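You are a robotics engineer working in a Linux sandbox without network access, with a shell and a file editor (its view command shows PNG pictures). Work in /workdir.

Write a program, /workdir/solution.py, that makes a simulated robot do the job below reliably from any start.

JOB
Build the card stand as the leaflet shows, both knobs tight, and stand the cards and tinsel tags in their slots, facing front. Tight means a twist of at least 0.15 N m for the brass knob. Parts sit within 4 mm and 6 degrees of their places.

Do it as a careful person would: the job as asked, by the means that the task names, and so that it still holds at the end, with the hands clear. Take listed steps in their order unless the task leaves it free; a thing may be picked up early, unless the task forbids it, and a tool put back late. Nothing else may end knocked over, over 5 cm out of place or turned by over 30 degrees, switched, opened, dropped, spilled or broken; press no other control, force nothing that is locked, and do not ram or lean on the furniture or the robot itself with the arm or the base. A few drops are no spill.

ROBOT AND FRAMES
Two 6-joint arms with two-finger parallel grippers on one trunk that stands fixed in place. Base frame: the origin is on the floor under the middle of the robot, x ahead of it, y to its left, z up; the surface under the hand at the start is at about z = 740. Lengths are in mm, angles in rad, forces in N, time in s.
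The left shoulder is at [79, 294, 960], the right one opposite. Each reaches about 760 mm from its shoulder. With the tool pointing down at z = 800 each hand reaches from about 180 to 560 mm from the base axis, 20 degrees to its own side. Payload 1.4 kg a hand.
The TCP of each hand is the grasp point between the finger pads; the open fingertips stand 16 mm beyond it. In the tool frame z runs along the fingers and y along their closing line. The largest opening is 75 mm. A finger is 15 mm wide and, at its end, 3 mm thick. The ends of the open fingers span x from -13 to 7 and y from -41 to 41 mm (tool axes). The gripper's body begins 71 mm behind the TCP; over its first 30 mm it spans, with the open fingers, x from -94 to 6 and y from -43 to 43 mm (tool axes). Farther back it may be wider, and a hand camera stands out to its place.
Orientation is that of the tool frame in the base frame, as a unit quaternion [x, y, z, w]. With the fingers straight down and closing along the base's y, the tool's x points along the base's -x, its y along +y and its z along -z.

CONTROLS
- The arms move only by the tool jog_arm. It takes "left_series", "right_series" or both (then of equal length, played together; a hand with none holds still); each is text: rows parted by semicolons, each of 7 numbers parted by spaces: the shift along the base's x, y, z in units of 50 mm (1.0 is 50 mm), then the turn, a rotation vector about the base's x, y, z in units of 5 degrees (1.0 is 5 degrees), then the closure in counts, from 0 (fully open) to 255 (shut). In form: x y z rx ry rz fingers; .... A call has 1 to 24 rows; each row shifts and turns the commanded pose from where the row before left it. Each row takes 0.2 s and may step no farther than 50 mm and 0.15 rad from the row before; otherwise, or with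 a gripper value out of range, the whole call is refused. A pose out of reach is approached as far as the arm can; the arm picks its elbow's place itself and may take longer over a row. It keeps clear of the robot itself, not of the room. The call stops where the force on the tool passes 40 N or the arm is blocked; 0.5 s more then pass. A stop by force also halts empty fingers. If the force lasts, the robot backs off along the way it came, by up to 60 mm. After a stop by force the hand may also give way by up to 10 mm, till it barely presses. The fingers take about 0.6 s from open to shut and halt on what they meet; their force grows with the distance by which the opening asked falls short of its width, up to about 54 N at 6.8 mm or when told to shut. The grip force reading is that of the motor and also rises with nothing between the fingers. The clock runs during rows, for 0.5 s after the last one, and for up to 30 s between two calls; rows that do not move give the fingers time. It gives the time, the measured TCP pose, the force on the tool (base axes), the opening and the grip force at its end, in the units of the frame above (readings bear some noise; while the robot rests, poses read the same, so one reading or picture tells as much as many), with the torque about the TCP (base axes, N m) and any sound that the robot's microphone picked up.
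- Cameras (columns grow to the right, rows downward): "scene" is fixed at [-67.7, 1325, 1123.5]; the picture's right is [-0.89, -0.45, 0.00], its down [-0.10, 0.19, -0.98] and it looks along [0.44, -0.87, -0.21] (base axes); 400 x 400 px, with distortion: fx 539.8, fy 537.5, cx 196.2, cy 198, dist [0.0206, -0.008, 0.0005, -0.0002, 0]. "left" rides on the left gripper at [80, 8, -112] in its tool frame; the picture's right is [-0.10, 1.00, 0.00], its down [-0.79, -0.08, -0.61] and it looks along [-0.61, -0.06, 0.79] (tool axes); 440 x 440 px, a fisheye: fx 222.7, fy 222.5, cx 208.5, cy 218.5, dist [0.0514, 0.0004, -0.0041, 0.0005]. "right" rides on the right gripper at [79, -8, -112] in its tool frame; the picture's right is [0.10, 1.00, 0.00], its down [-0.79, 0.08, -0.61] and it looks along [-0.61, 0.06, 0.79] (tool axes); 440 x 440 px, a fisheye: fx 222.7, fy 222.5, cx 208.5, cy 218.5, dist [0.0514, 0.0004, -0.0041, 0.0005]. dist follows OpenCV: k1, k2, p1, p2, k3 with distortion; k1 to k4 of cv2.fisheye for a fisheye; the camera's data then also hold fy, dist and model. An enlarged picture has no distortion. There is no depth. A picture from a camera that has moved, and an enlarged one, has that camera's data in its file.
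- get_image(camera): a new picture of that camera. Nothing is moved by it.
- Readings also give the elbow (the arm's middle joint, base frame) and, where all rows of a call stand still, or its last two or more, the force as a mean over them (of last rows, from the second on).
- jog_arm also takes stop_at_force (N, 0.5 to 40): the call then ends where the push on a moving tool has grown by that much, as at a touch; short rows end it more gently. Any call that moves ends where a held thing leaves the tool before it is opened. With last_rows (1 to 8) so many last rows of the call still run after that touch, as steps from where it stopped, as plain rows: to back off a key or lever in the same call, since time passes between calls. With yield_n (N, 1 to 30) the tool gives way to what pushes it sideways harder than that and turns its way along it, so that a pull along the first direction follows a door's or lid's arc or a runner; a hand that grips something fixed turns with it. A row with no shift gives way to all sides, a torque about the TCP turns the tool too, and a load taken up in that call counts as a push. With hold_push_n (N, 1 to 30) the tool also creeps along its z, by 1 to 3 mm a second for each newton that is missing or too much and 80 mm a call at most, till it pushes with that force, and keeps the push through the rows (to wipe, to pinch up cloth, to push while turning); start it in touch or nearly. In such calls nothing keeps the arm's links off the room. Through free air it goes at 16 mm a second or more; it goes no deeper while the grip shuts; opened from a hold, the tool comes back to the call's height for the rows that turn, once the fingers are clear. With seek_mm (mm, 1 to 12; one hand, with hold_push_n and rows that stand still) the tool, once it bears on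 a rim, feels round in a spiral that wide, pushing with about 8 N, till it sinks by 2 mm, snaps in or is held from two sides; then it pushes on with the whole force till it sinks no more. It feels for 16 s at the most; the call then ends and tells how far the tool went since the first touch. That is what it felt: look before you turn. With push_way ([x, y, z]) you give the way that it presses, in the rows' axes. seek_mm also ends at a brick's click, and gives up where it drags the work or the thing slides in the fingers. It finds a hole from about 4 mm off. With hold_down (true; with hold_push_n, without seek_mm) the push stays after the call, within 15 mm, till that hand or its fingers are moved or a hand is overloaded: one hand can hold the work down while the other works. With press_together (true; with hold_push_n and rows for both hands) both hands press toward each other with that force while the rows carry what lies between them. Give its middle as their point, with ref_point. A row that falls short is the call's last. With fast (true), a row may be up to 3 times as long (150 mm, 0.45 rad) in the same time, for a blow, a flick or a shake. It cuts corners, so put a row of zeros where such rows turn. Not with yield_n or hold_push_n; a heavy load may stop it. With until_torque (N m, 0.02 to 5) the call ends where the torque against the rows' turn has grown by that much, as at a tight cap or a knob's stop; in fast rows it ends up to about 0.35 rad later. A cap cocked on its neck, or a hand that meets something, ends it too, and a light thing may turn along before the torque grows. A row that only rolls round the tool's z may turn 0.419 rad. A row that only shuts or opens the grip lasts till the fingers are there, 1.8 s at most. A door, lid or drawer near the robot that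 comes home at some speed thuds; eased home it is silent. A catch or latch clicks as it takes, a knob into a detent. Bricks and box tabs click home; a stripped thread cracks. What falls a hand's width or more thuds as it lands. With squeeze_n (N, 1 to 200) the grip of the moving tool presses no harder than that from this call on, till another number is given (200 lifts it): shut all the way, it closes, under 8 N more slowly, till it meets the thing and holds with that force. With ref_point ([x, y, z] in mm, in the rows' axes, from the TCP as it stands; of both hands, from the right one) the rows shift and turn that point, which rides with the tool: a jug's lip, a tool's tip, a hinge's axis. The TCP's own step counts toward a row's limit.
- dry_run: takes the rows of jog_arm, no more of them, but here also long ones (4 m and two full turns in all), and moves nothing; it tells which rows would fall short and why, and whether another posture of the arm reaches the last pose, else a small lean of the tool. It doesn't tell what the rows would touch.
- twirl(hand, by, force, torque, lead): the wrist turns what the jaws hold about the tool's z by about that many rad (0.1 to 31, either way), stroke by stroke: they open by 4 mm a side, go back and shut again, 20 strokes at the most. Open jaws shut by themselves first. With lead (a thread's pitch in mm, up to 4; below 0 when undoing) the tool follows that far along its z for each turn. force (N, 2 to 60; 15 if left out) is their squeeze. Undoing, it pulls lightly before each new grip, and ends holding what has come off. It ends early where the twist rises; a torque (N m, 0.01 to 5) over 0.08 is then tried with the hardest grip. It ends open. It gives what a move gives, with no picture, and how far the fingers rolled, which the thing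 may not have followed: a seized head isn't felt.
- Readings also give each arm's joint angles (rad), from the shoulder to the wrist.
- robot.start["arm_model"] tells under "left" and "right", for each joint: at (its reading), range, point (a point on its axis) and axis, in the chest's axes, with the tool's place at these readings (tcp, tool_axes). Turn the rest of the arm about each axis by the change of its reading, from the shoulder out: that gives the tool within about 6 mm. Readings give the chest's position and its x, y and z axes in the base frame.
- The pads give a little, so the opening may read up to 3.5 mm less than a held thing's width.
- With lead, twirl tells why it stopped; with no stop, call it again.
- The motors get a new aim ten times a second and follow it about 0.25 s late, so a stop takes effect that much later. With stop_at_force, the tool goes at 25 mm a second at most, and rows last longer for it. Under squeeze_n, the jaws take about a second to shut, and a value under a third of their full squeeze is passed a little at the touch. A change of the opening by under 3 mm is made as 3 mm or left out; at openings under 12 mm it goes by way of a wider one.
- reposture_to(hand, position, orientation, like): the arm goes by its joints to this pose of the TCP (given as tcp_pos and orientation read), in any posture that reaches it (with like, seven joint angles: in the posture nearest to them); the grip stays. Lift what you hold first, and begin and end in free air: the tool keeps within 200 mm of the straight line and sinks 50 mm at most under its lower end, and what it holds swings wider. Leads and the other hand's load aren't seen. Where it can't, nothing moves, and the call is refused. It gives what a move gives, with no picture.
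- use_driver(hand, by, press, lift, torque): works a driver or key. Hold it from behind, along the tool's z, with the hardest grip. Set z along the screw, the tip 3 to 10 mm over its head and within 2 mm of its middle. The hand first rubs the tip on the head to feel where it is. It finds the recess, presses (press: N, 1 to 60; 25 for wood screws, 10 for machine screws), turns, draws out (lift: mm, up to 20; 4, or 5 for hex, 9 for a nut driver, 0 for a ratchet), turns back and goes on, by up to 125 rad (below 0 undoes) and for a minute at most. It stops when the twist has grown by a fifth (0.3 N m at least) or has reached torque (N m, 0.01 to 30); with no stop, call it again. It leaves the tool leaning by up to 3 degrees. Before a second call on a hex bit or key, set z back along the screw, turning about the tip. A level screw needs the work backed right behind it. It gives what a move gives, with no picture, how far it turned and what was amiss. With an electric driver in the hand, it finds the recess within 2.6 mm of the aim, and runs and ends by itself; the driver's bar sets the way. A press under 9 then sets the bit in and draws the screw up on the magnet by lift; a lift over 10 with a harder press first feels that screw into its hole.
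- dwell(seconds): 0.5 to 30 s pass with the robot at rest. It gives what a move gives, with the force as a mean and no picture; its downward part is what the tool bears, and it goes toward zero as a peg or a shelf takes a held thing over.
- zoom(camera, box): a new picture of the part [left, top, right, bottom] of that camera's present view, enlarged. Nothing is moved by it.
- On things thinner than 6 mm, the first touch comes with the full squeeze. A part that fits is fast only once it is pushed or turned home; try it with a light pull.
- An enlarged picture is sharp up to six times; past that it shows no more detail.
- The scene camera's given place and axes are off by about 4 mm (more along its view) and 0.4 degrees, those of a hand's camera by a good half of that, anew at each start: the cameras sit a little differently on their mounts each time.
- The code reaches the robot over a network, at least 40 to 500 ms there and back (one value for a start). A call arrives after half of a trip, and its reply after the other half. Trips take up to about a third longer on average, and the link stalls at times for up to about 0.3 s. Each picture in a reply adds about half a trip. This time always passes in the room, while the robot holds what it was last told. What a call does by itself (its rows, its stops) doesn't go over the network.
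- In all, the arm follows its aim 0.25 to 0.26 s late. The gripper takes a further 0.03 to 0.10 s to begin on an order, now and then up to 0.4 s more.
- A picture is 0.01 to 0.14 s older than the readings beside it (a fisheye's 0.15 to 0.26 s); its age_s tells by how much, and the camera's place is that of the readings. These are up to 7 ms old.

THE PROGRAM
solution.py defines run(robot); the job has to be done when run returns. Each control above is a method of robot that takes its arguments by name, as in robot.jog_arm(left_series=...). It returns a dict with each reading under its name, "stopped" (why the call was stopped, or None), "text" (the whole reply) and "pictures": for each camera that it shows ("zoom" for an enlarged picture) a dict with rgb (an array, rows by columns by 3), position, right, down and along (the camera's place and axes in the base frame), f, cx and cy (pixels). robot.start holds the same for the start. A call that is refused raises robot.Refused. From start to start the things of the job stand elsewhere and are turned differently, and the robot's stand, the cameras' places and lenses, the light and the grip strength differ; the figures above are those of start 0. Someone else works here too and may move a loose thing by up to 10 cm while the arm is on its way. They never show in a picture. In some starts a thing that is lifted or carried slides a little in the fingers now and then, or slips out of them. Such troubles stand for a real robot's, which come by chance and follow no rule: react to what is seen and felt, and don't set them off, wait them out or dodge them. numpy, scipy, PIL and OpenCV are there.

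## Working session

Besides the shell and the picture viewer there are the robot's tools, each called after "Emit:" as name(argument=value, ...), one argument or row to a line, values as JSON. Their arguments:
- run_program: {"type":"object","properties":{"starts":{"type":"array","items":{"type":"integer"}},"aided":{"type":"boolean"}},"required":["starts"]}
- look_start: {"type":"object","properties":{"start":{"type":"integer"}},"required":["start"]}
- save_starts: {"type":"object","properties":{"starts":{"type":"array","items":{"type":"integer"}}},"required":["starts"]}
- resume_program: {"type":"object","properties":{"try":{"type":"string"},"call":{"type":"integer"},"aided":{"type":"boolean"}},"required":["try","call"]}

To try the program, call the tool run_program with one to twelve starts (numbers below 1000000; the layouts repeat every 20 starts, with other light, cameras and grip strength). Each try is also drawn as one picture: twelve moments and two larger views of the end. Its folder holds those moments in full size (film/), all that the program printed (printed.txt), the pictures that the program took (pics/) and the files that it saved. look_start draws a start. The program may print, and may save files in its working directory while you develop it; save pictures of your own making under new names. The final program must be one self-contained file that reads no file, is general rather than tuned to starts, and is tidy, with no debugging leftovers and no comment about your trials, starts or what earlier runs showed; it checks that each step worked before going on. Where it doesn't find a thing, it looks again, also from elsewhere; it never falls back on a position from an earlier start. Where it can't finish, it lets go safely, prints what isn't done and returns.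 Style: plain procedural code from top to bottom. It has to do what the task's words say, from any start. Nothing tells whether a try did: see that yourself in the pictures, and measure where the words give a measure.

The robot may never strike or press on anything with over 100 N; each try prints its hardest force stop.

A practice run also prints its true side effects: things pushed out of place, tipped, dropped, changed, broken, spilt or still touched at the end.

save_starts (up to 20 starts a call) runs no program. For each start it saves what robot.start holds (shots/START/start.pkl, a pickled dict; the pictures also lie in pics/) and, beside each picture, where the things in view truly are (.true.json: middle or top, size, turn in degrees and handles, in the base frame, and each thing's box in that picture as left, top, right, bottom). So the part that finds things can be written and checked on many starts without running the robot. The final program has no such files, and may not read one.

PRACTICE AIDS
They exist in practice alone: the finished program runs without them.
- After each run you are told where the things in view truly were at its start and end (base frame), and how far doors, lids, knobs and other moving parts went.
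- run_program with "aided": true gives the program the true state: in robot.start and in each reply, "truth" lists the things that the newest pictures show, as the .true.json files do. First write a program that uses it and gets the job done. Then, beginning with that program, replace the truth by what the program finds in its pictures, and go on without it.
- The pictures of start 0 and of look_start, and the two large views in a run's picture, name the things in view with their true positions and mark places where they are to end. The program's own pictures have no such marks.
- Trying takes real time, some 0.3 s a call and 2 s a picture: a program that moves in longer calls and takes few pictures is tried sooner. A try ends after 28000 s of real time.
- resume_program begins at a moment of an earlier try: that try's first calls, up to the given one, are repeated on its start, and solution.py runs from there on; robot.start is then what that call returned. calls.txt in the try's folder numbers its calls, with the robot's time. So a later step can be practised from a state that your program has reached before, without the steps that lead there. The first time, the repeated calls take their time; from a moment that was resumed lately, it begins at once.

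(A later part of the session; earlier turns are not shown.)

Emit:
run_program(
  starts=[132,133,134,135,136,137,138,139,140,141,142,143],
)

```text
start 132: the program ran to its end; ended at 2075 s after 927 calls; force stops 0; side effects: none; picture: runs/058_start132/film.png
truly, at the start (base frame, mm): stand base middle [484.0, 24.0, 768.0], turned -87.0 degrees; stepped side middle [304.0, -377.0, 804.0], turned -92.0 degrees; stepped side middle [384.0, -380.0, 804.0], turned -92.0 degrees; red rail middle [428.0, 299.0, 770.0], turned 0.0 degrees; green rail middle [462.0, 474.0, 763.0], turned -147.0 degrees; blue rail middle [428.0, 247.0, 770.0], turned 0.0 degrees; post middle [287.0, 50.0, 753.0], turned 78.0 degrees; post middle [330.0, 41.0, 753.0], turned 78.0 degrees; top bar middle [428.0, 351.0, 767.0], turned 0.0 degrees; tinsel tag middle [328.0, -255.0, 795.0], turned -92.0 degrees; tinsel tag middle [371.0, -256.0, 795.0], turned -92.0 degrees; tinsel tag middle [457.0, -259.0, 795.0], turned -92.0 degrees; tinsel tag middle [543.0, -262.0, 795.0], turned -92.0 degrees; tinsel tag middle [285.0, -253.0, 795.0], turned -92.0 degrees; tinsel tag middle [414.0, -258.0, 795.0], turned -92.0 degrees; tinsel tag middle [500.0, -260.0, 795.0], turned -92.0 degrees
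truly, at the end (base frame, mm): stand base middle [474.0, 23.0, 768.0], turned -89.0 degrees; stepped side middle [454.0, 141.0, 806.0], turned 1.0 degrees; stepped side middle [458.0, -95.0, 806.0], turned 1.0 degrees; red rail middle [416.0, 22.0, 787.0], turned -89.0 degrees; green rail middle [456.0, 23.0, 825.0], turned 91.0 degrees; blue rail middle [496.0, 23.0, 863.0], turned -89.0 degrees; post middle [538.0, 172.0, 865.0], turned -90.0 degrees; post middle [543.0, -124.0, 865.0], turned 1.0 degrees; top bar middle [540.0, 24.0, 946.0], turned -89.0 degrees; tinsel tag middle [328.0, -255.0, 795.0], turned -92.0 degrees; tinsel tag middle [371.0, -256.0, 795.0], turned -92.0 degrees; tinsel tag middle [457.0, -259.0, 795.0], turned -92.0 degrees; tinsel tag middle [543.0, -262.0, 795.0], turned -92.0 degrees; tinsel tag middle [285.0, -253.0, 795.0], turned -92.0 degrees; tinsel tag middle [414.0, -258.0, 795.0], turned -92.0 degrees; tinsel tag middle [500.0, -260.0, 795.0], turned -92.0 degrees
knob 1: the knob 1 is not on its stud
knob 1: the knob 1 is not on its stud
knob 1: stopped in row 13 (right hand): the held thing left the tool; the commanded pose is now the measured one
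knob 1: the knob 1 is not on its stud
knob 1: the knob 1 is not on its stud
knob 1: stopped in row 8 (right hand): the held thing left the tool; the commanded pose is now the measured one
knob 1: stopped in row 4 (right hand): the held thing left the tool; the commanded pose is now the measured one
knob 1: the knob 1 is not on its stud
knob 1: stopped in row 5 (right hand): the held thing left the tool; the commanded pose is now the measured one
knob 1: the knob 1 is not on its stud
Not done: knob 1, winter card, navy card, yellow card, tag 0, tag 3, tag 5, tag 1, tag 2, tag 4, tag 6

start 133: the program ran to its end; ended at 2214 s after 976 calls; force stops 0; side effects: none; picture: runs/058_start133/film.png
truly, at the start (base frame, mm): stand base middle [428.0, 97.0, 768.0], turned -92.0 degrees; stepped side middle [250.0, -283.0, 804.0], turned -93.0 degrees; stepped side middle [330.0, -287.0, 804.0], turned -93.0 degrees; red rail middle [370.0, 388.0, 770.0], turned 0.0 degrees; green rail middle [387.0, 560.0, 759.0], turned -20.0 degrees; blue rail middle [369.0, 336.0, 770.0], turned 0.0 degrees; post middle [231.0, 151.0, 753.0], turned 86.0 degrees; post middle [274.0, 148.0, 753.0], turned 86.0 degrees; top bar middle [370.0, 440.0, 767.0], turned 0.0 degrees; tinsel tag middle [277.0, -161.0, 795.0], turned -93.0 degrees; tinsel tag middle [320.0, -164.0, 795.0], turned -93.0 degrees; tinsel tag middle [406.0, -168.0, 795.0], turned -93.0 degrees; tinsel tag middle [492.0, -173.0, 795.0], turned -93.0 degrees; tinsel tag middle [234.0, -159.0, 795.0], turned -93.0 degrees; tinsel tag middle [363.0, -166.0, 795.0], turned -93.0 degrees; tinsel tag middle [449.0, -171.0, 795.0], turned -93.0 degrees
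truly, at the end (base frame, mm): stand base middle [428.0, 97.0, 768.0], turned -92.0 degrees; stepped side middle [415.0, 215.0, 806.0], turned -2.0 degrees; stepped side middle [404.0, -21.0, 806.0], turned -2.0 degrees; red rail middle [370.0, 99.0, 787.0], turned -93.0 degrees; green rail middle [410.0, 98.0, 825.0], turned -93.0 degrees; blue rail middle [348.0, 99.0, 822.0], turned 130.0 degrees; post middle [499.0, 241.0, 865.0], turned -93.0 degrees; post middle [488.0, -54.0, 865.0], turned -3.0 degrees; top bar middle [495.0, 94.0, 946.0], turned -92.0 degrees; tinsel tag middle [275.0, -163.0, 795.0], turned -95.0 degrees; tinsel tag middle [318.0, -166.0, 795.0], turned -95.0 degrees; tinsel tag middle [403.0, -173.0, 795.0], turned -95.0 degrees; tinsel tag middle [489.0, -180.0, 795.0], turned -95.0 degrees; tinsel tag middle [234.0, -159.0, 795.0], turned -95.0 degrees; tinsel tag middle [361.0, -170.0, 795.0], turned -95.0 degrees; tinsel tag middle [446.0, -176.0, 795.0], turned -95.0 degrees
blue rail: a pose is out of reach
navy card: the navy card does not go in
navy card: the navy card is not seen
navy card: the navy card is not seen
navy card: the navy card is not seen
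navy card: the navy card is not seen
navy card: the place for the navy card is not seen
navy card: the place for the navy card is not seen
navy card: the place for the navy card is not seen
navy card: the place for the navy card is not seen
navy card: the place for the navy card is not seen
Not done: navy card, yellow card, tag 0, tag 3, tag 5, tag 1, tag 2, tag 4, tag 6

start 134: the program ran to its end; ended at 1812 s after 828 calls; force stops 0; side effects: none; picture: runs/058_start134/film.png
truly, at the start (base frame, mm): stand base middle [596.0, -41.0, 768.0], turned -93.0 degrees; stepped side middle [393.0, -435.0, 804.0], turned -89.0 degrees; stepped side middle [473.0, -435.0, 804.0], turned -89.0 degrees; red rail middle [539.0, 252.0, 770.0], turned 2.0 degrees; green rail middle [518.0, 387.0, 765.0], turned 21.0 degrees; blue rail middle [541.0, 200.0, 770.0], turned 2.0 degrees; post middle [375.0, 15.0, 753.0], turned 95.0 degrees; post middle [419.0, 19.0, 753.0], turned 95.0 degrees; top bar middle [537.0, 304.0, 767.0], turned 2.0 degrees; tinsel tag middle [412.0, -312.0, 795.0], turned -89.0 degrees; tinsel tag middle [455.0, -312.0, 795.0], turned -89.0 degrees; tinsel tag middle [541.0, -311.0, 795.0], turned -89.0 degrees; tinsel tag middle [627.0, -310.0, 795.0], turned -89.0 degrees; tinsel tag middle [369.0, -313.0, 795.0], turned -89.0 degrees; tinsel tag middle [498.0, -311.0, 795.0], turned -89.0 degrees; tinsel tag middle [584.0, -310.0, 795.0], turned -89.0 degrees
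truly, at the end (base frame, mm): stand base middle [511.0, -40.0, 768.0], turned -86.0 degrees; stepped side middle [485.0, 76.0, 806.0], turned 4.0 degrees; stepped side middle [501.0, -159.0, 806.0], turned 4.0 degrees; red rail middle [453.0, -44.0, 787.0], turned -86.0 degrees; green rail middle [493.0, -41.0, 825.0], turned -86.0 degrees; blue rail middle [533.0, -38.0, 863.0], turned -86.0 degrees; post middle [566.0, 112.0, 865.0], turned 3.0 degrees; post middle [587.0, -183.0, 865.0], turned -177.0 degrees; top bar middle [578.0, -36.0, 946.0], turned -86.0 degrees; tinsel tag middle [414.0, -316.0, 795.0], turned -90.0 degrees; tinsel tag middle [454.0, -316.0, 795.0], turned -90.0 degrees; tinsel tag middle [540.0, -315.0, 795.0], turned -90.0 degrees; tinsel tag middle [626.0, -315.0, 795.0], turned -90.0 degrees; tinsel tag middle [368.0, -316.0, 795.0], turned -90.0 degrees; tinsel tag middle [497.0, -316.0, 795.0], turned -90.0 degrees; tinsel tag middle [583.0, -315.0, 795.0], turned -90.0 degrees
yellow card: no grip on the yellow card
yellow card: no grip on the yellow card
yellow card: no grip on the yellow card
yellow card: no grip on the yellow card
yellow card: no grip on the yellow card
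yellow card: no grip on the yellow card
yellow card: no grip on the yellow card
yellow card: no grip on the yellow card
yellow card: no grip on the yellow card
yellow card: no grip on the yellow card
Not done: yellow card, tag 0, tag 3, tag 5, tag 1, tag 2, tag 4, tag 6

start 135: the program ran to its end; ended at 2170 s after 1070 calls; force stops 0; side effects: none; picture: runs/058_start135/film.png
truly, at the start (base frame, mm): stand base middle [546.0, 135.0, 768.0], turned -84.0 degrees; stepped side middle [350.0, -232.0, 804.0], turned -92.0 degrees; stepped side middle [430.0, -235.0, 804.0], turned -92.0 degrees; red rail middle [478.0, 449.0, 770.0], turned 0.0 degrees; green rail middle [523.0, 642.0, 753.0], turned 10.0 degrees; blue rail middle [478.0, 397.0, 770.0], turned 0.0 degrees; post middle [343.0, 216.0, 753.0], turned 85.0 degrees; post middle [387.0, 212.0, 753.0], turned 85.0 degrees; top bar middle [478.0, 501.0, 767.0], turned 0.0 degrees; tinsel tag middle [375.0, -110.0, 795.0], turned -92.0 degrees; tinsel tag middle [418.0, -112.0, 795.0], turned -92.0 degrees; tinsel tag middle [504.0, -115.0, 795.0], turned -92.0 degrees; tinsel tag middle [590.0, -119.0, 795.0], turned -92.0 degrees; tinsel tag middle [332.0, -108.0, 795.0], turned -92.0 degrees; tinsel tag middle [461.0, -113.0, 795.0], turned -92.0 degrees; tinsel tag middle [547.0, -117.0, 795.0], turned -92.0 degrees
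truly, at the end (base frame, mm): stand base middle [474.0, 133.0, 768.0], turned -89.0 degrees; stepped side middle [454.0, 250.0, 806.0], turned 1.0 degrees; stepped side middle [457.0, 14.0, 806.0], turned 1.0 degrees; red rail middle [416.0, 131.0, 787.0], turned -89.0 degrees; green rail middle [456.0, 132.0, 825.0], turned -89.0 degrees; blue rail middle [496.0, 133.0, 863.0], turned -89.0 degrees; post middle [538.0, 282.0, 865.0], turned -1.0 degrees; post middle [542.0, -15.0, 865.0], turned -91.0 degrees; top bar middle [540.0, 134.0, 946.0], turned 91.0 degrees; tinsel tag middle [408.0, 250.0, 835.0], turned -89.0 degrees; tinsel tag middle [409.0, 171.0, 835.0], turned -89.0 degrees; tinsel tag middle [410.0, 92.0, 835.0], turned -89.0 degrees; tinsel tag middle [411.0, 13.0, 835.0], turned -89.0 degrees; tinsel tag middle [449.0, 210.0, 873.0], turned -89.0 degrees; tinsel tag middle [450.0, 133.0, 873.0], turned -89.0 degrees; tinsel tag middle [451.0, 52.0, 873.0], turned -89.0 degrees
red rail: the left hand does not get to its grip
The stand is built and all cards and tags are in.

start 136: the program ran to its end; ended at 2738 s after 1269 calls; force stops 0; side effects: none; picture: runs/058_start136/film.png
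truly, at the start (base frame, mm): stand base middle [478.0, 71.0, 768.0], turned -86.0 degrees; stepped side middle [298.0, -334.0, 804.0], turned -91.0 degrees; stepped side middle [378.0, -335.0, 804.0], turned -91.0 degrees; red rail middle [419.0, 350.0, 770.0], turned -1.0 degrees; green rail middle [393.0, 490.0, 764.0], turned -12.0 degrees; blue rail middle [418.0, 298.0, 770.0], turned -1.0 degrees; post middle [250.0, 80.0, 753.0], turned 90.0 degrees; post middle [294.0, 80.0, 753.0], turned 90.0 degrees; top bar middle [419.0, 402.0, 767.0], turned -1.0 degrees; tinsel tag middle [321.0, -211.0, 795.0], turned -91.0 degrees; tinsel tag middle [363.0, -212.0, 795.0], turned -91.0 degrees; tinsel tag middle [449.0, -214.0, 795.0], turned -91.0 degrees; tinsel tag middle [535.0, -215.0, 795.0], turned -91.0 degrees; tinsel tag middle [277.0, -211.0, 795.0], turned -91.0 degrees; tinsel tag middle [407.0, -213.0, 795.0], turned -91.0 degrees; tinsel tag middle [492.0, -214.0, 795.0], turned -91.0 degrees
truly, at the end (base frame, mm): stand base middle [451.0, 72.0, 768.0], turned -89.0 degrees; stepped side middle [431.0, 189.0, 806.0], turned 1.0 degrees; stepped side middle [434.0, -47.0, 806.0], turned 1.0 degrees; red rail middle [392.0, 72.0, 787.0], turned -89.0 degrees; green rail middle [432.0, 71.0, 825.0], turned 91.0 degrees; blue rail middle [472.0, 72.0, 863.0], turned -90.0 degrees; post middle [515.0, 221.0, 865.0], turned -90.0 degrees; post middle [518.0, -76.0, 865.0], turned -91.0 degrees; top bar middle [518.0, 73.0, 946.0], turned -89.0 degrees; tinsel tag middle [384.0, 190.0, 835.0], turned -89.0 degrees; tinsel tag middle [385.0, 112.0, 835.0], turned -89.0 degrees; tinsel tag middle [388.0, 33.0, 835.0], turned -89.0 degrees; tinsel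 tag middle [387.0, -47.0, 835.0], turned -89.0 degrees; tinsel tag middle [425.0, 150.0, 873.0], turned -89.0 degrees; tinsel tag middle [426.0, 72.0, 873.0], turned -89.0 degrees; tinsel tag middle [427.0, -7.0, 873.0], turned -89.0 degrees
green rail: stopped in row 8 (left hand): the held thing left the tool; the commanded pose is now the measured one
green rail: the slots of the green rail face another way
knob 0: stopped in row 14 (left hand): the held thing left the tool; the commanded pose is now the measured one
knob 0: stopped in row 3 (left hand): the held thing left the tool; the commanded pose is now the measured one
knob 0: stopped in row 5 (left hand): the held thing left the tool; the commanded pose is now the measured one
tag 2: no grip on the tag 2
The stand is built and all cards and tags are in.

start 137: the program ran to its end; ended at 2441 s after 1083 calls; force stops 0; side effects: none; picture: runs/058_start137/film.png
truly, at the start (base frame, mm): stand base middle [519.0, -41.0, 768.0], turned -103.0 degrees; stepped side middle [343.0, -437.0, 804.0], turned -90.0 degrees; stepped side middle [423.0, -436.0, 804.0], turned -90.0 degrees; red rail middle [478.0, 249.0, 770.0], turned 0.0 degrees; green rail middle [478.0, 353.0, 770.0], turned 0.0 degrees; blue rail middle [478.0, 197.0, 770.0], turned 0.0 degrees; post middle [305.0, -4.0, 753.0], turned 92.0 degrees; post middle [349.0, -2.0, 753.0], turned 92.0 degrees; top bar middle [478.0, 301.0, 767.0], turned 0.0 degrees; tinsel tag middle [363.0, -314.0, 795.0], turned -90.0 degrees; tinsel tag middle [406.0, -313.0, 795.0], turned -90.0 degrees; tinsel tag middle [492.0, -313.0, 795.0], turned -90.0 degrees; tinsel tag middle [578.0, -313.0, 795.0], turned -90.0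 degrees; tinsel tag middle [320.0, -314.0, 795.0], turned -90.0 degrees; tinsel tag middle [449.0, -313.0, 795.0], turned -90.0 degrees; tinsel tag middle [535.0, -313.0, 795.0], turned -90.0 degrees
truly, at the end (base frame, mm): stand base middle [475.0, -42.0, 768.0], turned -91.0 degrees; stepped side middle [458.0, 76.0, 806.0], turned 0.0 degrees; stepped side middle [456.0, -160.0, 806.0], turned 0.0 degrees; red rail middle [417.0, -42.0, 787.0], turned -90.0 degrees; green rail middle [457.0, -42.0, 825.0], turned -91.0 degrees; blue rail middle [497.0, -42.0, 863.0], turned -90.0 degrees; post middle [542.0, 105.0, 865.0], turned -91.0 degrees; post middle [539.0, -191.0, 865.0], turned -3.0 degrees; top bar middle [542.0, -44.0, 946.0], turned -91.0 degrees; tinsel tag middle [412.0, 78.0, 835.0], turned -90.0 degrees; tinsel tag middle [411.0, -2.0, 835.0], turned -90.0 degrees; tinsel tag middle [410.0, -81.0, 835.0], turned -90.0 degrees; tinsel tag middle [410.0, -159.0, 835.0], turned -90.0 degrees; tinsel tag middle [451.0, 38.0, 873.0], turned -91.0 degrees; tinsel tag middle [451.0, -41.0, 873.0], turned -91.0 degrees; tinsel tag middle [450.0, -121.0, 873.0], turned -91.0 degrees
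navy card: the navy card is not where it was
The stand is built and all cards and tags are in.

start 138: the program ran to its end; ended at 2253 s after 1100 calls; force stops 0; side effects: none; picture: runs/058_start138/film.png
truly, at the start (base frame, mm): stand base middle [437.0, 104.0, 768.0], turned -88.0 degrees; stepped side middle [238.0, -275.0, 804.0], turned -94.0 degrees; stepped side middle [318.0, -279.0, 804.0], turned -94.0 degrees; red rail middle [375.0, 400.0, 770.0], turned 3.0 degrees; green rail middle [369.0, 503.0, 770.0], turned 3.0 degrees; blue rail middle [377.0, 348.0, 770.0], turned 3.0 degrees; post middle [222.0, 133.0, 753.0], turned 90.0 degrees; post middle [266.0, 133.0, 753.0], turned 90.0 degrees; top bar middle [372.0, 451.0, 767.0], turned 3.0 degrees; tinsel tag middle [267.0, -153.0, 795.0], turned -94.0 degrees; tinsel tag middle [310.0, -156.0, 795.0], turned -94.0 degrees; tinsel tag middle [396.0, -162.0, 795.0], turned -94.0 degrees; tinsel tag middle [482.0, -168.0, 795.0], turned -94.0 degrees; tinsel tag middle [224.0, -150.0, 795.0], turned -94.0 degrees; tinsel tag middle [353.0, -159.0, 795.0], turned -94.0 degrees; tinsel tag middle [439.0, -165.0, 795.0], turned -94.0 degrees
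truly, at the end (base frame, mm): stand base middle [437.0, 104.0, 768.0], turned -88.0 degrees; stepped side middle [415.0, 221.0, 806.0], turned 2.0 degrees; stepped side middle [424.0, -15.0, 806.0], turned 2.0 degrees; red rail middle [379.0, 101.0, 787.0], turned -88.0 degrees; green rail middle [419.0, 103.0, 825.0], turned -88.0 degrees; blue rail middle [459.0, 104.0, 863.0], turned -88.0 degrees; post middle [497.0, 254.0, 865.0], turned 91.0 degrees; post middle [510.0, -40.0, 865.0], turned 2.0 degrees; top bar middle [504.0, 107.0, 946.0], turned 93.0 degrees; tinsel tag middle [368.0, 219.0, 835.0], turned -88.0 degrees; tinsel tag middle [371.0, 140.0, 835.0], turned -88.0 degrees; tinsel tag middle [375.0, 62.0, 835.0], turned -88.0 degrees; tinsel tag middle [378.0, -18.0, 835.0], turned -88.0 degrees; tinsel tag middle [410.0, 181.0, 873.0], turned -88.0 degrees; tinsel tag middle [413.0, 103.0, 873.0], turned -88.0 degrees; tinsel tag middle [416.0, 24.0, 873.0], turned -88.0 degrees
The stand is built and all cards and tags are in.

start 139: the program ran to its end; ended at 1833 s after 810 calls; force stops 0; side effects: none; picture: runs/058_start139/film.png
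truly, at the start (base frame, mm): stand base middle [407.0, -16.0, 768.0], turned -95.0 degrees; stepped side middle [261.0, -392.0, 804.0], turned -88.0 degrees; stepped side middle [341.0, -389.0, 804.0], turned -88.0 degrees; red rail middle [378.0, 289.0, 770.0], turned -9.0 degrees; green rail middle [404.0, 471.0, 764.0], turned -156.0 degrees; blue rail middle [370.0, 237.0, 770.0], turned -9.0 degrees; post middle [199.0, 35.0, 753.0], turned 87.0 degrees; post middle [243.0, 32.0, 753.0], turned 87.0 degrees; top bar middle [386.0, 340.0, 767.0], turned -9.0 degrees; tinsel tag middle [276.0, -268.0, 795.0], turned -88.0 degrees; tinsel tag middle [319.0, -266.0, 795.0], turned -88.0 degrees; tinsel tag middle [405.0, -263.0, 795.0], turned -88.0 degrees; tinsel tag middle [491.0, -259.0, 795.0], turned -88.0 degrees; tinsel tag middle [233.0, -270.0, 795.0], turned -88.0 degrees; tinsel tag middle [362.0, -265.0, 795.0], turned -88.0 degrees; tinsel tag middle [448.0, -261.0, 795.0], turned -88.0 degrees
truly, at the end (base frame, mm): stand base middle [407.0, -16.0, 768.0], turned -95.0 degrees; stepped side middle [398.0, 103.0, 806.0], turned -5.0 degrees; stepped side middle [379.0, -133.0, 806.0], turned -5.0 degrees; red rail middle [349.0, -12.0, 787.0], turned -95.0 degrees; green rail middle [388.0, -14.0, 825.0], turned 85.0 degrees; blue rail middle [428.0, -18.0, 863.0], turned -95.0 degrees; post middle [484.0, 126.0, 865.0], turned -96.0 degrees; post middle [461.0, -169.0, 865.0], turned -7.0 degrees; top bar middle [473.0, -23.0, 946.0], turned -94.0 degrees; tinsel tag middle [272.0, -271.0, 795.0], turned -88.0 degrees; tinsel tag middle [315.0, -270.0, 795.0], turned -88.0 degrees; tinsel tag middle [401.0, -268.0, 795.0], turned -88.0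 degrees; tinsel tag middle [487.0, -266.0, 795.0], turned -88.0 degrees; tinsel tag middle [230.0, -272.0, 795.0], turned -88.0 degrees; tinsel tag middle [358.0, -269.0, 795.0], turned -88.0 degrees; tinsel tag middle [444.0, -267.0, 795.0], turned -88.0 degrees
navy card: the navy card does not sit right
navy card: no grip on the navy card
navy card: no grip on the navy card
navy card: no grip on the navy card
navy card: no grip on the navy card
navy card: no grip on the navy card
navy card: no grip on the navy card
navy card: no grip on the navy card
navy card: no grip on the navy card
navy card: no grip on the navy card
Not done: navy card, yellow card, tag 0, tag 3, tag 5, tag 1, tag 2, tag 4, tag 6

start 140: the program ran to its end; ended at 2324 s after 1078 calls; force stops 0; side effects: none; picture: runs/058_start140/film.png
truly, at the start (base frame, mm): stand base middle [522.0, 12.0, 768.0], turned -99.0 degrees; stepped side middle [323.0, -377.0, 804.0], turned -93.0 degrees; stepped side middle [403.0, -382.0, 804.0], turned -93.0 degrees; red rail middle [466.0, 295.0, 770.0], turned -1.0 degrees; green rail middle [444.0, 491.0, 759.0], turned 40.0 degrees; blue rail middle [346.0, 83.0, 773.0], turned -101.0 degrees; post middle [298.0, 29.0, 753.0], turned 170.0 degrees; post middle [342.0, 28.0, 753.0], turned -176.0 degrees; top bar middle [467.0, 347.0, 767.0], turned -1.0 degrees; tinsel tag middle [350.0, -255.0, 795.0], turned -93.0 degrees; tinsel tag middle [393.0, -258.0, 795.0], turned -93.0 degrees; tinsel tag middle [479.0, -263.0, 795.0], turned -93.0 degrees; tinsel tag middle [565.0, -268.0, 795.0], turned -93.0 degrees; tinsel tag middle [307.0, -253.0, 795.0], turned -93.0 degrees; tinsel tag middle [436.0, -260.0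, 795.0], turned -93.0 degrees; tinsel tag middle [522.0, -265.0, 795.0], turned -93.0 degrees
truly, at the end (base frame, mm): stand base middle [465.0, 13.0, 768.0], turned -91.0 degrees; stepped side middle [448.0, 131.0, 806.0], turned -1.0 degrees; stepped side middle [445.0, -105.0, 806.0], turned -1.0 degrees; red rail middle [406.0, 14.0, 787.0], turned -91.0 degrees; green rail middle [447.0, 12.0, 825.0], turned -91.0 degrees; blue rail middle [487.0, 13.0, 863.0], turned -91.0 degrees; post middle [533.0, 160.0, 865.0], turned -92.0 degrees; post middle [529.0, -136.0, 865.0], turned -2.0 degrees; top bar middle [531.0, 11.0, 946.0], turned -91.0 degrees; tinsel tag middle [402.0, 132.0, 835.0], turned -91.0 degrees; tinsel tag middle [401.0, 54.0, 835.0], turned -91.0 degrees; tinsel tag middle [400.0, -25.0, 835.0], turned -91.0 degrees; tinsel tag middle [399.0, -104.0, 835.0], turned -91.0 degrees; tinsel tag middle [441.0, 91.0, 873.0], turned -91.0 degrees; tinsel tag middle [440.0, 12.0, 873.0], turned -91.0 degrees; tinsel tag middle [440.0, -66.0, 873.0], turned -91.0 degrees
The stand is built and all cards and tags are in.

start 141: the program ran to its end; ended at 2491 s after 1079 calls; force stops 0; side effects: none; picture: runs/058_start141/film.png
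truly, at the start (base frame, mm): stand base middle [553.0, -62.0, 768.0], turned -93.0 degrees; stepped side middle [394.0, -438.0, 804.0], turned -91.0 degrees; stepped side middle [474.0, -439.0, 804.0], turned -91.0 degrees; red rail middle [503.0, 249.0, 770.0], turned -1.0 degrees; green rail middle [546.0, 427.0, 753.0], turned -16.0 degrees; blue rail middle [538.0, 132.0, 751.0], turned -4.0 degrees; post middle [341.0, 10.0, 753.0], turned 89.0 degrees; post middle [385.0, 9.0, 753.0], turned 89.0 degrees; top bar middle [504.0, 301.0, 767.0], turned -1.0 degrees; tinsel tag middle [416.0, -315.0, 795.0], turned -91.0 degrees; tinsel tag middle [459.0, -316.0, 795.0], turned -91.0 degrees; tinsel tag middle [545.0, -318.0, 795.0], turned -91.0 degrees; tinsel tag middle [631.0, -319.0, 795.0], turned -91.0 degrees; tinsel tag middle [373.0, -315.0, 795.0], turned -91.0 degrees; tinsel tag middle [502.0, -317.0, 795.0], turned -91.0 degrees; tinsel tag middle [588.0, -318.0, 795.0], turned -91.0 degrees
truly, at the end (base frame, mm): stand base middle [482.0, -62.0, 768.0], turned -90.0 degrees; stepped side middle [463.0, 56.0, 806.0], turned 0.0 degrees; stepped side middle [464.0, -180.0, 806.0], turned 0.0 degrees; red rail middle [424.0, -63.0, 787.0], turned -90.0 degrees; green rail middle [463.0, -62.0, 825.0], turned -90.0 degrees; blue rail middle [504.0, -61.0, 863.0], turned -90.0 degrees; post middle [547.0, 86.0, 865.0], turned -90.0 degrees; post middle [548.0, -210.0, 865.0], turned 178.0 degrees; top bar middle [548.0, -63.0, 946.0], turned -90.0 degrees; tinsel tag middle [417.0, 56.0, 835.0], turned -90.0 degrees; tinsel tag middle [417.0, -23.0, 835.0], turned -90.0 degrees; tinsel tag middle [419.0, -102.0, 835.0], turned -90.0 degrees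; tinsel tag middle [418.0, -181.0, 835.0], turned -90.0 degrees; tinsel tag middle [457.0, 16.0, 873.0], turned -90.0 degrees; tinsel tag middle [457.0, -62.0, 873.0], turned -90.0 degrees; tinsel tag middle [458.0, -142.0, 873.0], turned -90.0 degrees
rack: the rack does not slide
The stand is built and all cards and tags are in.

start 142: the program ran to its end; ended at 1897 s after 723 calls; force stops 0; side effects: none; picture: runs/058_start142/film.png
truly, at the start (base frame, mm): stand base middle [552.0, -75.0, 768.0], turned -93.0 degrees; stepped side middle [393.0, -438.0, 804.0], turned -90.0 degrees; stepped side middle [473.0, -438.0, 804.0], turned -90.0 degrees; red rail middle [520.0, 253.0, 770.0], turned 11.0 degrees; green rail middle [493.0, 442.0, 759.0], turned 159.0 degrees; blue rail middle [530.0, 202.0, 770.0], turned 11.0 degrees; post middle [357.0, 4.0, 753.0], turned 95.0 degrees; post middle [401.0, 8.0, 753.0], turned 95.0 degrees; top bar middle [510.0, 304.0, 767.0], turned 11.0 degrees; tinsel tag middle [413.0, -315.0, 795.0], turned -90.0 degrees; tinsel tag middle [456.0, -315.0, 795.0], turned -90.0 degrees; tinsel tag middle [542.0, -315.0, 795.0], turned -90.0 degrees; tinsel tag middle [628.0, -315.0, 795.0], turned -90.0 degrees; tinsel tag middle [370.0, -315.0, 795.0], turned -90.0 degrees; tinsel tag middle [499.0, -315.0, 795.0], turned -90.0 degrees; tinsel tag middle [585.0, -315.0, 795.0], turned -90.0 degrees
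truly, at the end (base frame, mm): stand base middle [497.0, -52.0, 768.0], turned -87.0 degrees; stepped side middle [473.0, 65.0, 806.0], turned 3.0 degrees; stepped side middle [333.0, 120.0, 798.0], turned 17.0 degrees; red rail middle [520.0, 253.0, 770.0], turned 11.0 degrees; green rail middle [493.0, 442.0, 759.0], turned 159.0 degrees; blue rail middle [530.0, 202.0, 770.0], turned 11.0 degrees; post middle [337.0, 4.0, 753.0], turned 104.0 degrees; post middle [381.0, 6.0, 753.0], turned 104.0 degrees; top bar middle [510.0, 304.0, 767.0], turned 11.0 degrees; tinsel tag middle [413.0, -315.0, 795.0], turned -90.0 degrees; tinsel tag middle [456.0, -315.0, 795.0], turned -90.0 degrees; tinsel tag middle [542.0, -315.0, 795.0], turned -90.0 degrees; tinsel tag middle [628.0, -315.0, 795.0], turned -90.0 degrees; tinsel tag middle [370.0, -315.0, 795.0], turned -90.0 degrees; tinsel tag middle [499.0, -315.0, 795.0], turned -90.0 degrees; tinsel tag middle [585.0, -315.0, 795.0], turned -90.0 degrees
side 0: the base is not where it was
side 1: the side 1 does not go in
side 1: the side 1 does not go in
side 1: the side 1 does not go in
side 1: the side 1 does not go in
side 1: the side 1 does not go in
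side 1: the side 1 does not go in
side 1: the side 1 does not go in
side 1: the side 1 does not go in
side 1: the side 1 does not go in
side 1: the side 1 is not seen
Not done: side 1, red rail, green rail, blue rail, post 0, post 1, bar, knob 0, knob 1, winter card, navy card, yellow card, tag 0, tag 3, tag 5, tag 1, tag 2, tag 4, tag 6

start 143: the program ran to its end; ended at 2379 s after 1056 calls; force stops 0; side effects: none; picture: runs/058_start143/film.png
truly, at the start (base frame, mm): stand base middle [578.0, 101.0, 768.0], turned -81.0 degrees; stepped side middle [393.0, -288.0, 804.0], turned -90.0 degrees; stepped side middle [473.0, -288.0, 804.0], turned -90.0 degrees; red rail middle [533.0, 398.0, 770.0], turned 2.0 degrees; green rail middle [529.0, 502.0, 770.0], turned 2.0 degrees; blue rail middle [570.0, 359.0, 770.0], turned 1.0 degrees; post middle [341.0, 134.0, 753.0], turned 88.0 degrees; post middle [385.0, 132.0, 753.0], turned 88.0 degrees; top bar middle [531.0, 450.0, 767.0], turned 2.0 degrees; tinsel tag middle [413.0, -165.0, 795.0], turned -90.0 degrees; tinsel tag middle [456.0, -165.0, 795.0], turned -90.0 degrees; tinsel tag middle [542.0, -165.0, 795.0], turned -90.0 degrees; tinsel tag middle [628.0, -165.0, 795.0], turned -90.0 degrees; tinsel tag middle [370.0, -165.0, 795.0], turned -90.0 degrees; tinsel tag middle [499.0, -165.0, 795.0], turned -90.0 degrees; tinsel tag middle [585.0, -165.0, 795.0], turned -90.0 degrees
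truly, at the end (base frame, mm): stand base middle [488.0, 103.0, 768.0], turned -91.0 degrees; stepped side middle [473.0, 221.0, 806.0], turned -1.0 degrees; stepped side middle [468.0, -15.0, 806.0], turned -1.0 degrees; red rail middle [430.0, 103.0, 787.0], turned -91.0 degrees; green rail middle [470.0, 103.0, 825.0], turned -91.0 degrees; blue rail middle [511.0, 102.0, 863.0], turned -91.0 degrees; post middle [557.0, 249.0, 865.0], turned -91.0 degrees; post middle [552.0, -46.0, 865.0], turned -3.0 degrees; top bar middle [555.0, 100.0, 946.0], turned -91.0 degrees; tinsel tag middle [426.0, 221.0, 835.0], turned -91.0 degrees; tinsel tag middle [425.0, 143.0, 835.0], turned -91.0 degrees; tinsel tag middle [423.0, 64.0, 835.0], turned -91.0 degrees; tinsel tag middle [422.0, -15.0, 835.0], turned -91.0 degrees; tinsel tag middle [466.0, 182.0, 873.0], turned -91.0 degrees; tinsel tag middle [464.0, 103.0, 873.0], turned -91.0 degrees; tinsel tag middle [463.0, 23.0, 873.0], turned -91.0 degrees
The stand is built and all cards and tags are in.
```

```bash
cd /workdir/dev; cat dg.sh gl.sh; grep -n "==\|TROUBLE" ../runs/058_start132/say.txt | tail -42 | cut -c1-150
```

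```text
#!/bin/bash
# dg.sh RUN from to [all]
f=$(ls -d /workdir/runs/$1*)/say.txt
if [ -z "$4" ]; then awk -v a=$2 -v b=$3 '$1>=a && $1<=b' $f | grep -v "^ *[0-9]* *[lrs] [a-z]\|settle" | sed 's/  */ /g; s/\[ /[/g; s/ real=.*//' | cut -c1-150
else awk -v a=$2 -v b=$3 '$1>=a && $1<=b' $f | sed 's/  */ /g; s/\[ /[/g; s/ real=.*//; s/\(settle \[[^]]*\]\).*/\1/' | cut -c1-150; fi
#!/bin/bash
# gl.sh RUN "step name": glides, troubles and checks of one step
f=$(ls -d /workdir/runs/$1*)/say.txt
awk -v n="$2" '/== do_step/{on=index($0,"do_step " n " ")>0} on' $f | grep "glide\|TROUBLE\|seated\|close_on\|== insert" | sed 's/  */ /g; s/\[ /[/g; s/ t=.*//; s/glide //' | cut -c1-120 | head -${3:-40}
277: 210 == do_step post 0 t=482 real=765 pics=70 cpu=58
292: 229 == insert left post 0 t=531 real=822 pics=73 cpu=62
323: 253 == do_step post 1 t=582 real=906 pics=82 cpu=66
336: 269 == insert right post 1 t=625 real=955 pics=85 cpu=70
369: 293 == do_step red rail t=674 real=1037 pics=95 cpu=74
374: 294 == do_step green rail t=674 real=1040 pics=96 cpu=75
379: 295 == do_step blue rail t=674 real=1042 pics=97 cpu=76
381: 295 == do_step bar t=674 real=1042 pics=97 cpu=76
398: 314 == insert right bar t=730 real=1122 pics=101 cpu=82
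448: 346 == do_step knob 0 t=804 real=1261 pics=112 cpu=93
496: 391 == tighten knob 0 t=908 real=1423 pics=125 cpu=100
608: 547 == do_step knob 1 t=1270 real=1948 pics=144 cpu=105
655: 591 == tighten knob 1 t=1372 real=2129 pics=155 cpu=111
670: 608 TROUBLE knob 1 the knob 1 is not on its stud
676: 612 == do_step knob 1 t=1407 real=2185 pics=162 cpu=114
677: 612 == tighten knob 1 t=1407 real=2185 pics=162 cpu=114
752: 718 TROUBLE knob 1 the knob 1 is not on its stud
759: 721 == do_step knob 1 t=1662 real=2649 pics=179 cpu=122
760: 721 == tighten knob 1 t=1662 real=2649 pics=179 cpu=122
799: 774 TROUBLE knob 1 stopped in row 13 (right hand): the held thing left the tool; the commanded pose is now the measured one
806: 778 == do_step knob 1 t=1793 real=2900 pics=190 cpu=129
807: 778 == tighten knob 1 t=1793 real=2900 pics=190 cpu=129
821: 794 TROUBLE knob 1 the knob 1 is not on its stud
827: 798 == do_step knob 1 t=1829 real=2952 pics=197 cpu=132
828: 798 == tighten knob 1 t=1829 real=2952 pics=197 cpu=132
846: 820 TROUBLE knob 1 the knob 1 is not on its stud
853: 824 == do_step knob 1 t=1884 real=3051 pics=204 cpu=137
854: 824 == tighten knob 1 t=1884 real=3051 pics=204 cpu=137
869: 841 TROUBLE knob 1 stopped in row 8 (right hand): the held thing left the tool; the commanded pose is now the measured one
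875: 845 == do_step knob 1 t=1925 real=3105 pics=211 cpu=141
876: 845 == tighten knob 1 t=1925 real=3105 pics=211 cpu=141
893: 864 TROUBLE knob 1 stopped in row 4 (right hand): the held thing left the tool; the commanded pose is now the measured one
899: 868 == do_step knob 1 t=1968 real=3159 pics=218 cpu=143
900: 868 == tighten knob 1 t=1968 real=3159 pics=218 cpu=143
914: 884 TROUBLE knob 1 the knob 1 is not on its stud
920: 887 == do_step knob 1 t=2000 real=3203 pics=225 cpu=146
921: 887 == tighten knob 1 t=2000 real=3203 pics=225 cpu=146
936: 904 TROUBLE knob 1 stopped in row 5 (right hand): the held thing left the tool; the commanded pose is now the measured one
942: 908 == do_step knob 1 t=2036 real=3251 pics=232 cpu=150
943: 908 == tighten knob 1 t=2036 real=3251 pics=232 cpu=150
958: 925 TROUBLE knob 1 the knob 1 is not on its stud
959: 927 == end t=2075 real=3298 pics=237 cpu=152
```

```bash
cd /workdir/dev; ./dg.sh 058_start132 560 640 all; ./dg.sh 058_start132 700 740 all | head -40
```

```text
 560 settle [-0.4 -1.4 3.1 | -0.1 0.1 0.1]
 561 settle [3.6 1.5 3.3 | 0.4 -0.9 -0.2]
 562 r bar m0.67 w62.3 c0.83 [-1.8 0.1 0.2 | 0.3 0.2 0.3] 
 562 r knob 1 m0.89 w17.2 c0.40 [0.4 0.5 -0.4 | 0.3 -0.0 0.0] 
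 563 l bar m0.70 w54.0 c0.98 [0.1 -0.1 -0.5 | -0.0 -0.1 -0.1] 
 563 l knob 1 m0.79 w11.7 c0.61 [0.9 1.0 -0.6 | 0.2 -0.2 0.1] 
 564 settle [2.1 1.5 2.0 | 0.3 -0.6 -0.0]
 565 settle [-1.2 1.2 0.2 | -0.0 0.2 0.3]
 566 settle [-1.3 0.1 -0.5 | -0.1 0.2 -0.1]
 567 glide [1.0 2.1 10.8 | 0.4 -0.7 0.2] [10.7 10.9] [5.3, 1.4, 3.5]
 568 glide [-3.3 -0.3 9.8 | -0.2 -0.0 0.0] [9.8 9.8] [-5.3, -2.0, -3.1]
 569 circle -80 [0.2 -2. 9.8] ang -79.8 j6 0.07 0.02 23.9 
 570 circle -80 [3.4 -1.1 21.4] ang -80.0 j6 0.03 0.01 23.9 
 571 gap l [6.1 -2.5 17.7] -0.2 ['m0.29 w9', 'm0.82 w55'] []
 572 gap r [1.4 5.6 14. ] -0.5 ['m0.95 w17', 'm0.64 w33'] [13.3]
 574 circle 0 [3.8 -2.7 30.9] ang -0.8 j6 -0.04 -0.04 23.9 
 575 settle [-0.7 -0.4 -0.7 | 0.1 0.0 0.0]
 576 r bar m0.90 w65.3 c0.86 [0.3 4.5 0.3 | -0.1 0.1 -0.2] 
 576 r knob 1 m0.92 w17.2 c0.39 [0.2 0.3 -0.3 | 0.0 0.1 0.0] 
 577 l bar m0.69 w53.8 c0.96 [-0.6 -1.7 -0.1 | -0.1 -0.1 -0.0] 
 577 l knob 1 m0.92 w11.0 c0.68 [0.1 0.1 0.3 | -0.1 -0.1 0.0] 
 578 settle [1.6 1.1 0.2 | -0.2 -0.3 0.1]
 579 settle [-0.7 1.3 -0.0 | 0.2 0.0 -0.0]
 580 settle [0.6 -0.9 -0.1 | -0.0 0.1 -0.1]
 581 glide [0.2 -0.2 8.0 | -0.2 -0.0 0.0] [8. 7.9] [8.1, 2.2, 3.1]
 582 glide [-1.2 0.3 7.7 | -0.1 -0.0 0.0] [7.7 7.6] [-3.8, -0.6, -3.2]
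 583 circle -80 [4.1 -8.6 7. ] ang -80.5 j6 0.07 0.05 23.9 
 584 circle -80 [4.7 -8.6 11.8] ang -80.6 j6 0.05 0.04 23.9 
 585 gap l [2.8 -6.3 5.3] -0.2 ['m0.48 w10', 'm0.83 w53'] [6.7]
 586 gap r [6.6 -4.2 0.1] -0.5 ['m0.96 w19', 'm0.60 w24'] [6.7 4.9]
 587 circle -80 [2.8 -6.3 11.9] ang -80.4 j6 0.04 0.0 23.9 
 590 circle 0 [4. -0.6 15.5] ang -0.4 j6 -0.02 -0.05 44.1 
 591 == tighten knob 1 t=1372
 591 range 25 -80 [0.3 0.4 -0.9]
 593 l bar m0.75 w51.5 c0.97 [0.5 -2.5 -0.3 | -0.1 1.0 0.0] 
 593 l knob 1 m0.95 w13.4 c0.72 [-1.5 1.7 1.9 | -1.9 -1.2 0.0] 
 594 r bar m0.86 w51.9 c0.81 [2.3 -0.5 -1.2 | -0.1 -0.2 -0.3] 
 594 r knob 1 m0.97 w17.9 c0.49 [-0.4 -0.0 -0.7 | 0.7 0.5 -0.3] 
 595 settle [7.0 1.5 5.5 | -0.5 1.1 0.2]
 596 settle [-0.3 -1.1 0.1 | 0.2 -0.0 0.2]
 597 aim 0.7943092228845318 [-0. 3.6]
 599 circle 25 [5.2 -1.9 2.2] ang 24.0 j6 -0.01 -0.07 41.0 
 600 gap l [-1. 2.5 6.5] -0.2 ['m0.81 w11', 'm0.84 w51'] [5.9]
 601 gap r [2.5 -0.5 5.5] -0.5 ['m0.32 w18', 'm0.58 w33'] [5.9]
 602 settle [-2.9 0.2 -3.5 | 0.1 -0.1 -0.2]
 603 settle [3.9 2.7 6.5 | -0.8 0.3 0.5]
 607 circle 0 [-3. 8.2 -2.6] ang 0.9 j6 0.03 0.07 43.7 
 608 TROUBLE knob 1 the knob 1 is not on its stud
 608 refind base
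 610 r base m0.83 w207.5 c0.56 [-0.3 0.4 -0.2 | -0.1 -0.2 0.1] 
 610 refind knob 1
 612 r base m0.74 w44.5 c0.50 [-1.4 -6.7 2.4 | -0.1 -0.4 0.7] 
 612 r knob 1 m0.93 w19.6 c0.51 [-2.3 0.4 2.6 | 0.6 -0.6 -0.2] 
 612 == do_step knob 1 t=1407
 612 == tighten knob 1 t=1407
 612 range 20 -80 [0.3 0.4 -0.9]
 614 l bar m0.74 w52.0 c0.97 [3.0 1.4 -0.7 | -0.1 0.1 -0.5] 
 614 l knob 1 m0.93 w14.7 c0.72 [0.0 0.5 1.3 | -0.4 -0.3 0.2] 
 615 r bar m0.94 w42.9 c0.82 [0.8 2.0 -1.1 | -0.1 -0.2 -0.3] 
 615 r knob 1 m1.00 w17.4 c0.49 [0.3 -0.6 -0.6 | 0.2 0.3 -0.0] 
 616 settle [-4.1 -2.4 -4.4 | 0.3 -0.5 -0.3]
 617 settle [3.5 1.2 4.3 | -0.5 0.6 0.4]
 618 settle [-0.6 0.4 -2.6 | 0.0 -0.3 -0.1]
 619 aim 0.8898961612966313 [2.2 2.5]
 621 circle 20 [6. -0.8 6. ] ang 19.4 j6 -0.02 -0.06 43.7 
 622 gap l [-0.9 1. 6.7] -0.2 ['m0.89 w13', 'm0.85 w51'] [6.4]
 623 gap r [-0.3 -1.5 6.7] -0.5 ['m0.28 w18', 'm0.59 w30'] [6.4]
 624 settle [-0.9 -0.1 -0.7 | 0.3 0.1 0.1]
 626 circle -80 [9.6 -10.7 -0.1] ang -81.2 j6 0.05 0.09 23.8 
 628 circle 20 [5.6 -1.8 7.8] ang 19.3 j6 -0.01 -0.05 41.8 
 629 settle [1.0 1.2 2.9 | -0.1 -0.0 0.0]
 630 settle [-1.7 -1.4 -2.3 | 0.5 -0.2 0.1]
 632 circle -80 [8.7 -9.7 -1.6] ang -81.0 j6 0.06 0.03 23.6 
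 634 circle 20 [5.2 -0. 6.2] ang 19.3 j6 -0.05 -0.01 42.6 
 635 settle [-1.7 -1.8 -1.4 | 0.1 -0.0 -0.1]
 637 circle -80 [8.9 -10.8 1.1] ang -81.0 j6 0.07 0.09 24.1 
 639 circle 20 [8. -0.7 7.2] ang 18.9 j6 -0.06 -0.04 42.2 
 640 gap l [-1.1 4.6 7.9] -0.2 ['m0.94 w12', 'm0.76 w52'] [7.]
 700 settle [-2.3 0.3 -3.3 | 0.4 -0.4 -0.2]
 702 circle -80 [8.5 -10. -2. ] ang -80.5 j6 0.10 0.08 23.6 
 704 circle 20 [5.4 -0.3 4.8] ang 19.2 j6 -0.04 -0.04 42.6 
 705 settle [-1.5 -1.3 -0.3 | 0.1 -0.2 -0.0]
 707 circle -80 [8.7 -9.7 2.9] ang -80.7 j6 0.08 0.09 24.1 
 709 circle 20 [7.3 0.6 4.2] ang 19.3 j6 -0.05 -0.04 42.2 
 710 gap l [-0.2 1.7 4.6] -0.2 ['m0.91 w12', 'm0.72 w52'] [4.2]
 711 gap r [2.4 -2.4 4.9] -0.5 ['m0.32 w18', 'm0.59 w28'] [4.2]
 712 settle [-2.8 0.3 -3.4 | 0.4 -0.4 -0.0]
 713 settle [2.0 0.1 2.1 | -0.3 0.2 -0.0]
 714 STOPPED stopped in row 1 (right hand): the held thing left the tool; the commanded pose is now the measured one
 717 circle 0 [0.9 4.1 1.8] ang 0.0 j6 -0.01 0.0 44.5 
 718 TROUBLE knob 1 the knob 1 is not on its stud
 718 refind base
 720 r base m0.83 w265.3 c0.55 [-0.7 6.4 -3.5 | -0.1 0.4 -0.3] 
 720 refind knob 1
 721 r base m0.61 w46.2 c0.50 [-0.5 2.5 -1.7 | 0.1 0.1 0.7] 
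 721 r base m0.61 w46.2 c0.50 [0.0 0.1 -1.0 | 0.1 0.1 0.0] 
 721 r knob 1 m0.87 w16.0 c0.46 [-4.8 -4.7 0.7 | 0.5 -0.1 -1.5] 
 721 == do_step knob 1 t=1662
 721 == tighten knob 1 t=1662
 721 range 20 -75 [0.3 0.4 -0.9]
 723 l bar m0.85 w50.0 c0.96 [2.1 -8.1 -2.2 | -0.2 -0.3 -0.2] 
 723 l knob 1 m0.89 w14.7 c0.73 [0.2 1.5 -0.3 | 0.3 -0.1 0.3] 
 724 r bar m0.90 w41.9 c0.84 [6.3 -3.5 0.8 | 0.2 -0.5 -0.4] 
 724 r knob 1 m0.79 w20.5 c0.51 [0.2 -0.7 -0.6 | 0.2 0.3 -0.5] 
 725 settle [2.6 -0.0 1.6 | -0.3 0.3 -0.0]
 726 settle [0.5 -0.4 0.6 | -0.2 -0.3 -0.0]
 727 aim 0.8731840855126809 [-1.1 4.6]
 729 circle 20 [2.9 2.2 5. ] ang 19.1 j6 -0.06 -0.03 41.4 
 730 gap l [-2. 5.1 5.7] -0.2 ['m0.97 w13', 'm0.77 w50'] [4.5]
 731 gap r [-1.1 -3.3 3.7] -0.5 ['m0.97 w21', 'm0.79 w42'] [4.5 1.4]
 732 settle [0.1 -0.9 1.2 | -0.1 -0.1 -0.1]
 734 circle -75 [5.8 -4.6 0.4] ang -75.4 j6 0.10 0.13 23.9 
 736 circle 20 [3.2 1.4 4.8] ang 19.0 j6 -0.06 -0.02 42.0 
 737 settle [-1.5 -1.3 -0.5 | 0.1 -0.3 -0.1]
 739 circle -75 [3.5 -4. 0.5] ang -75.5 j6 0.05 0.05 24.3 
```

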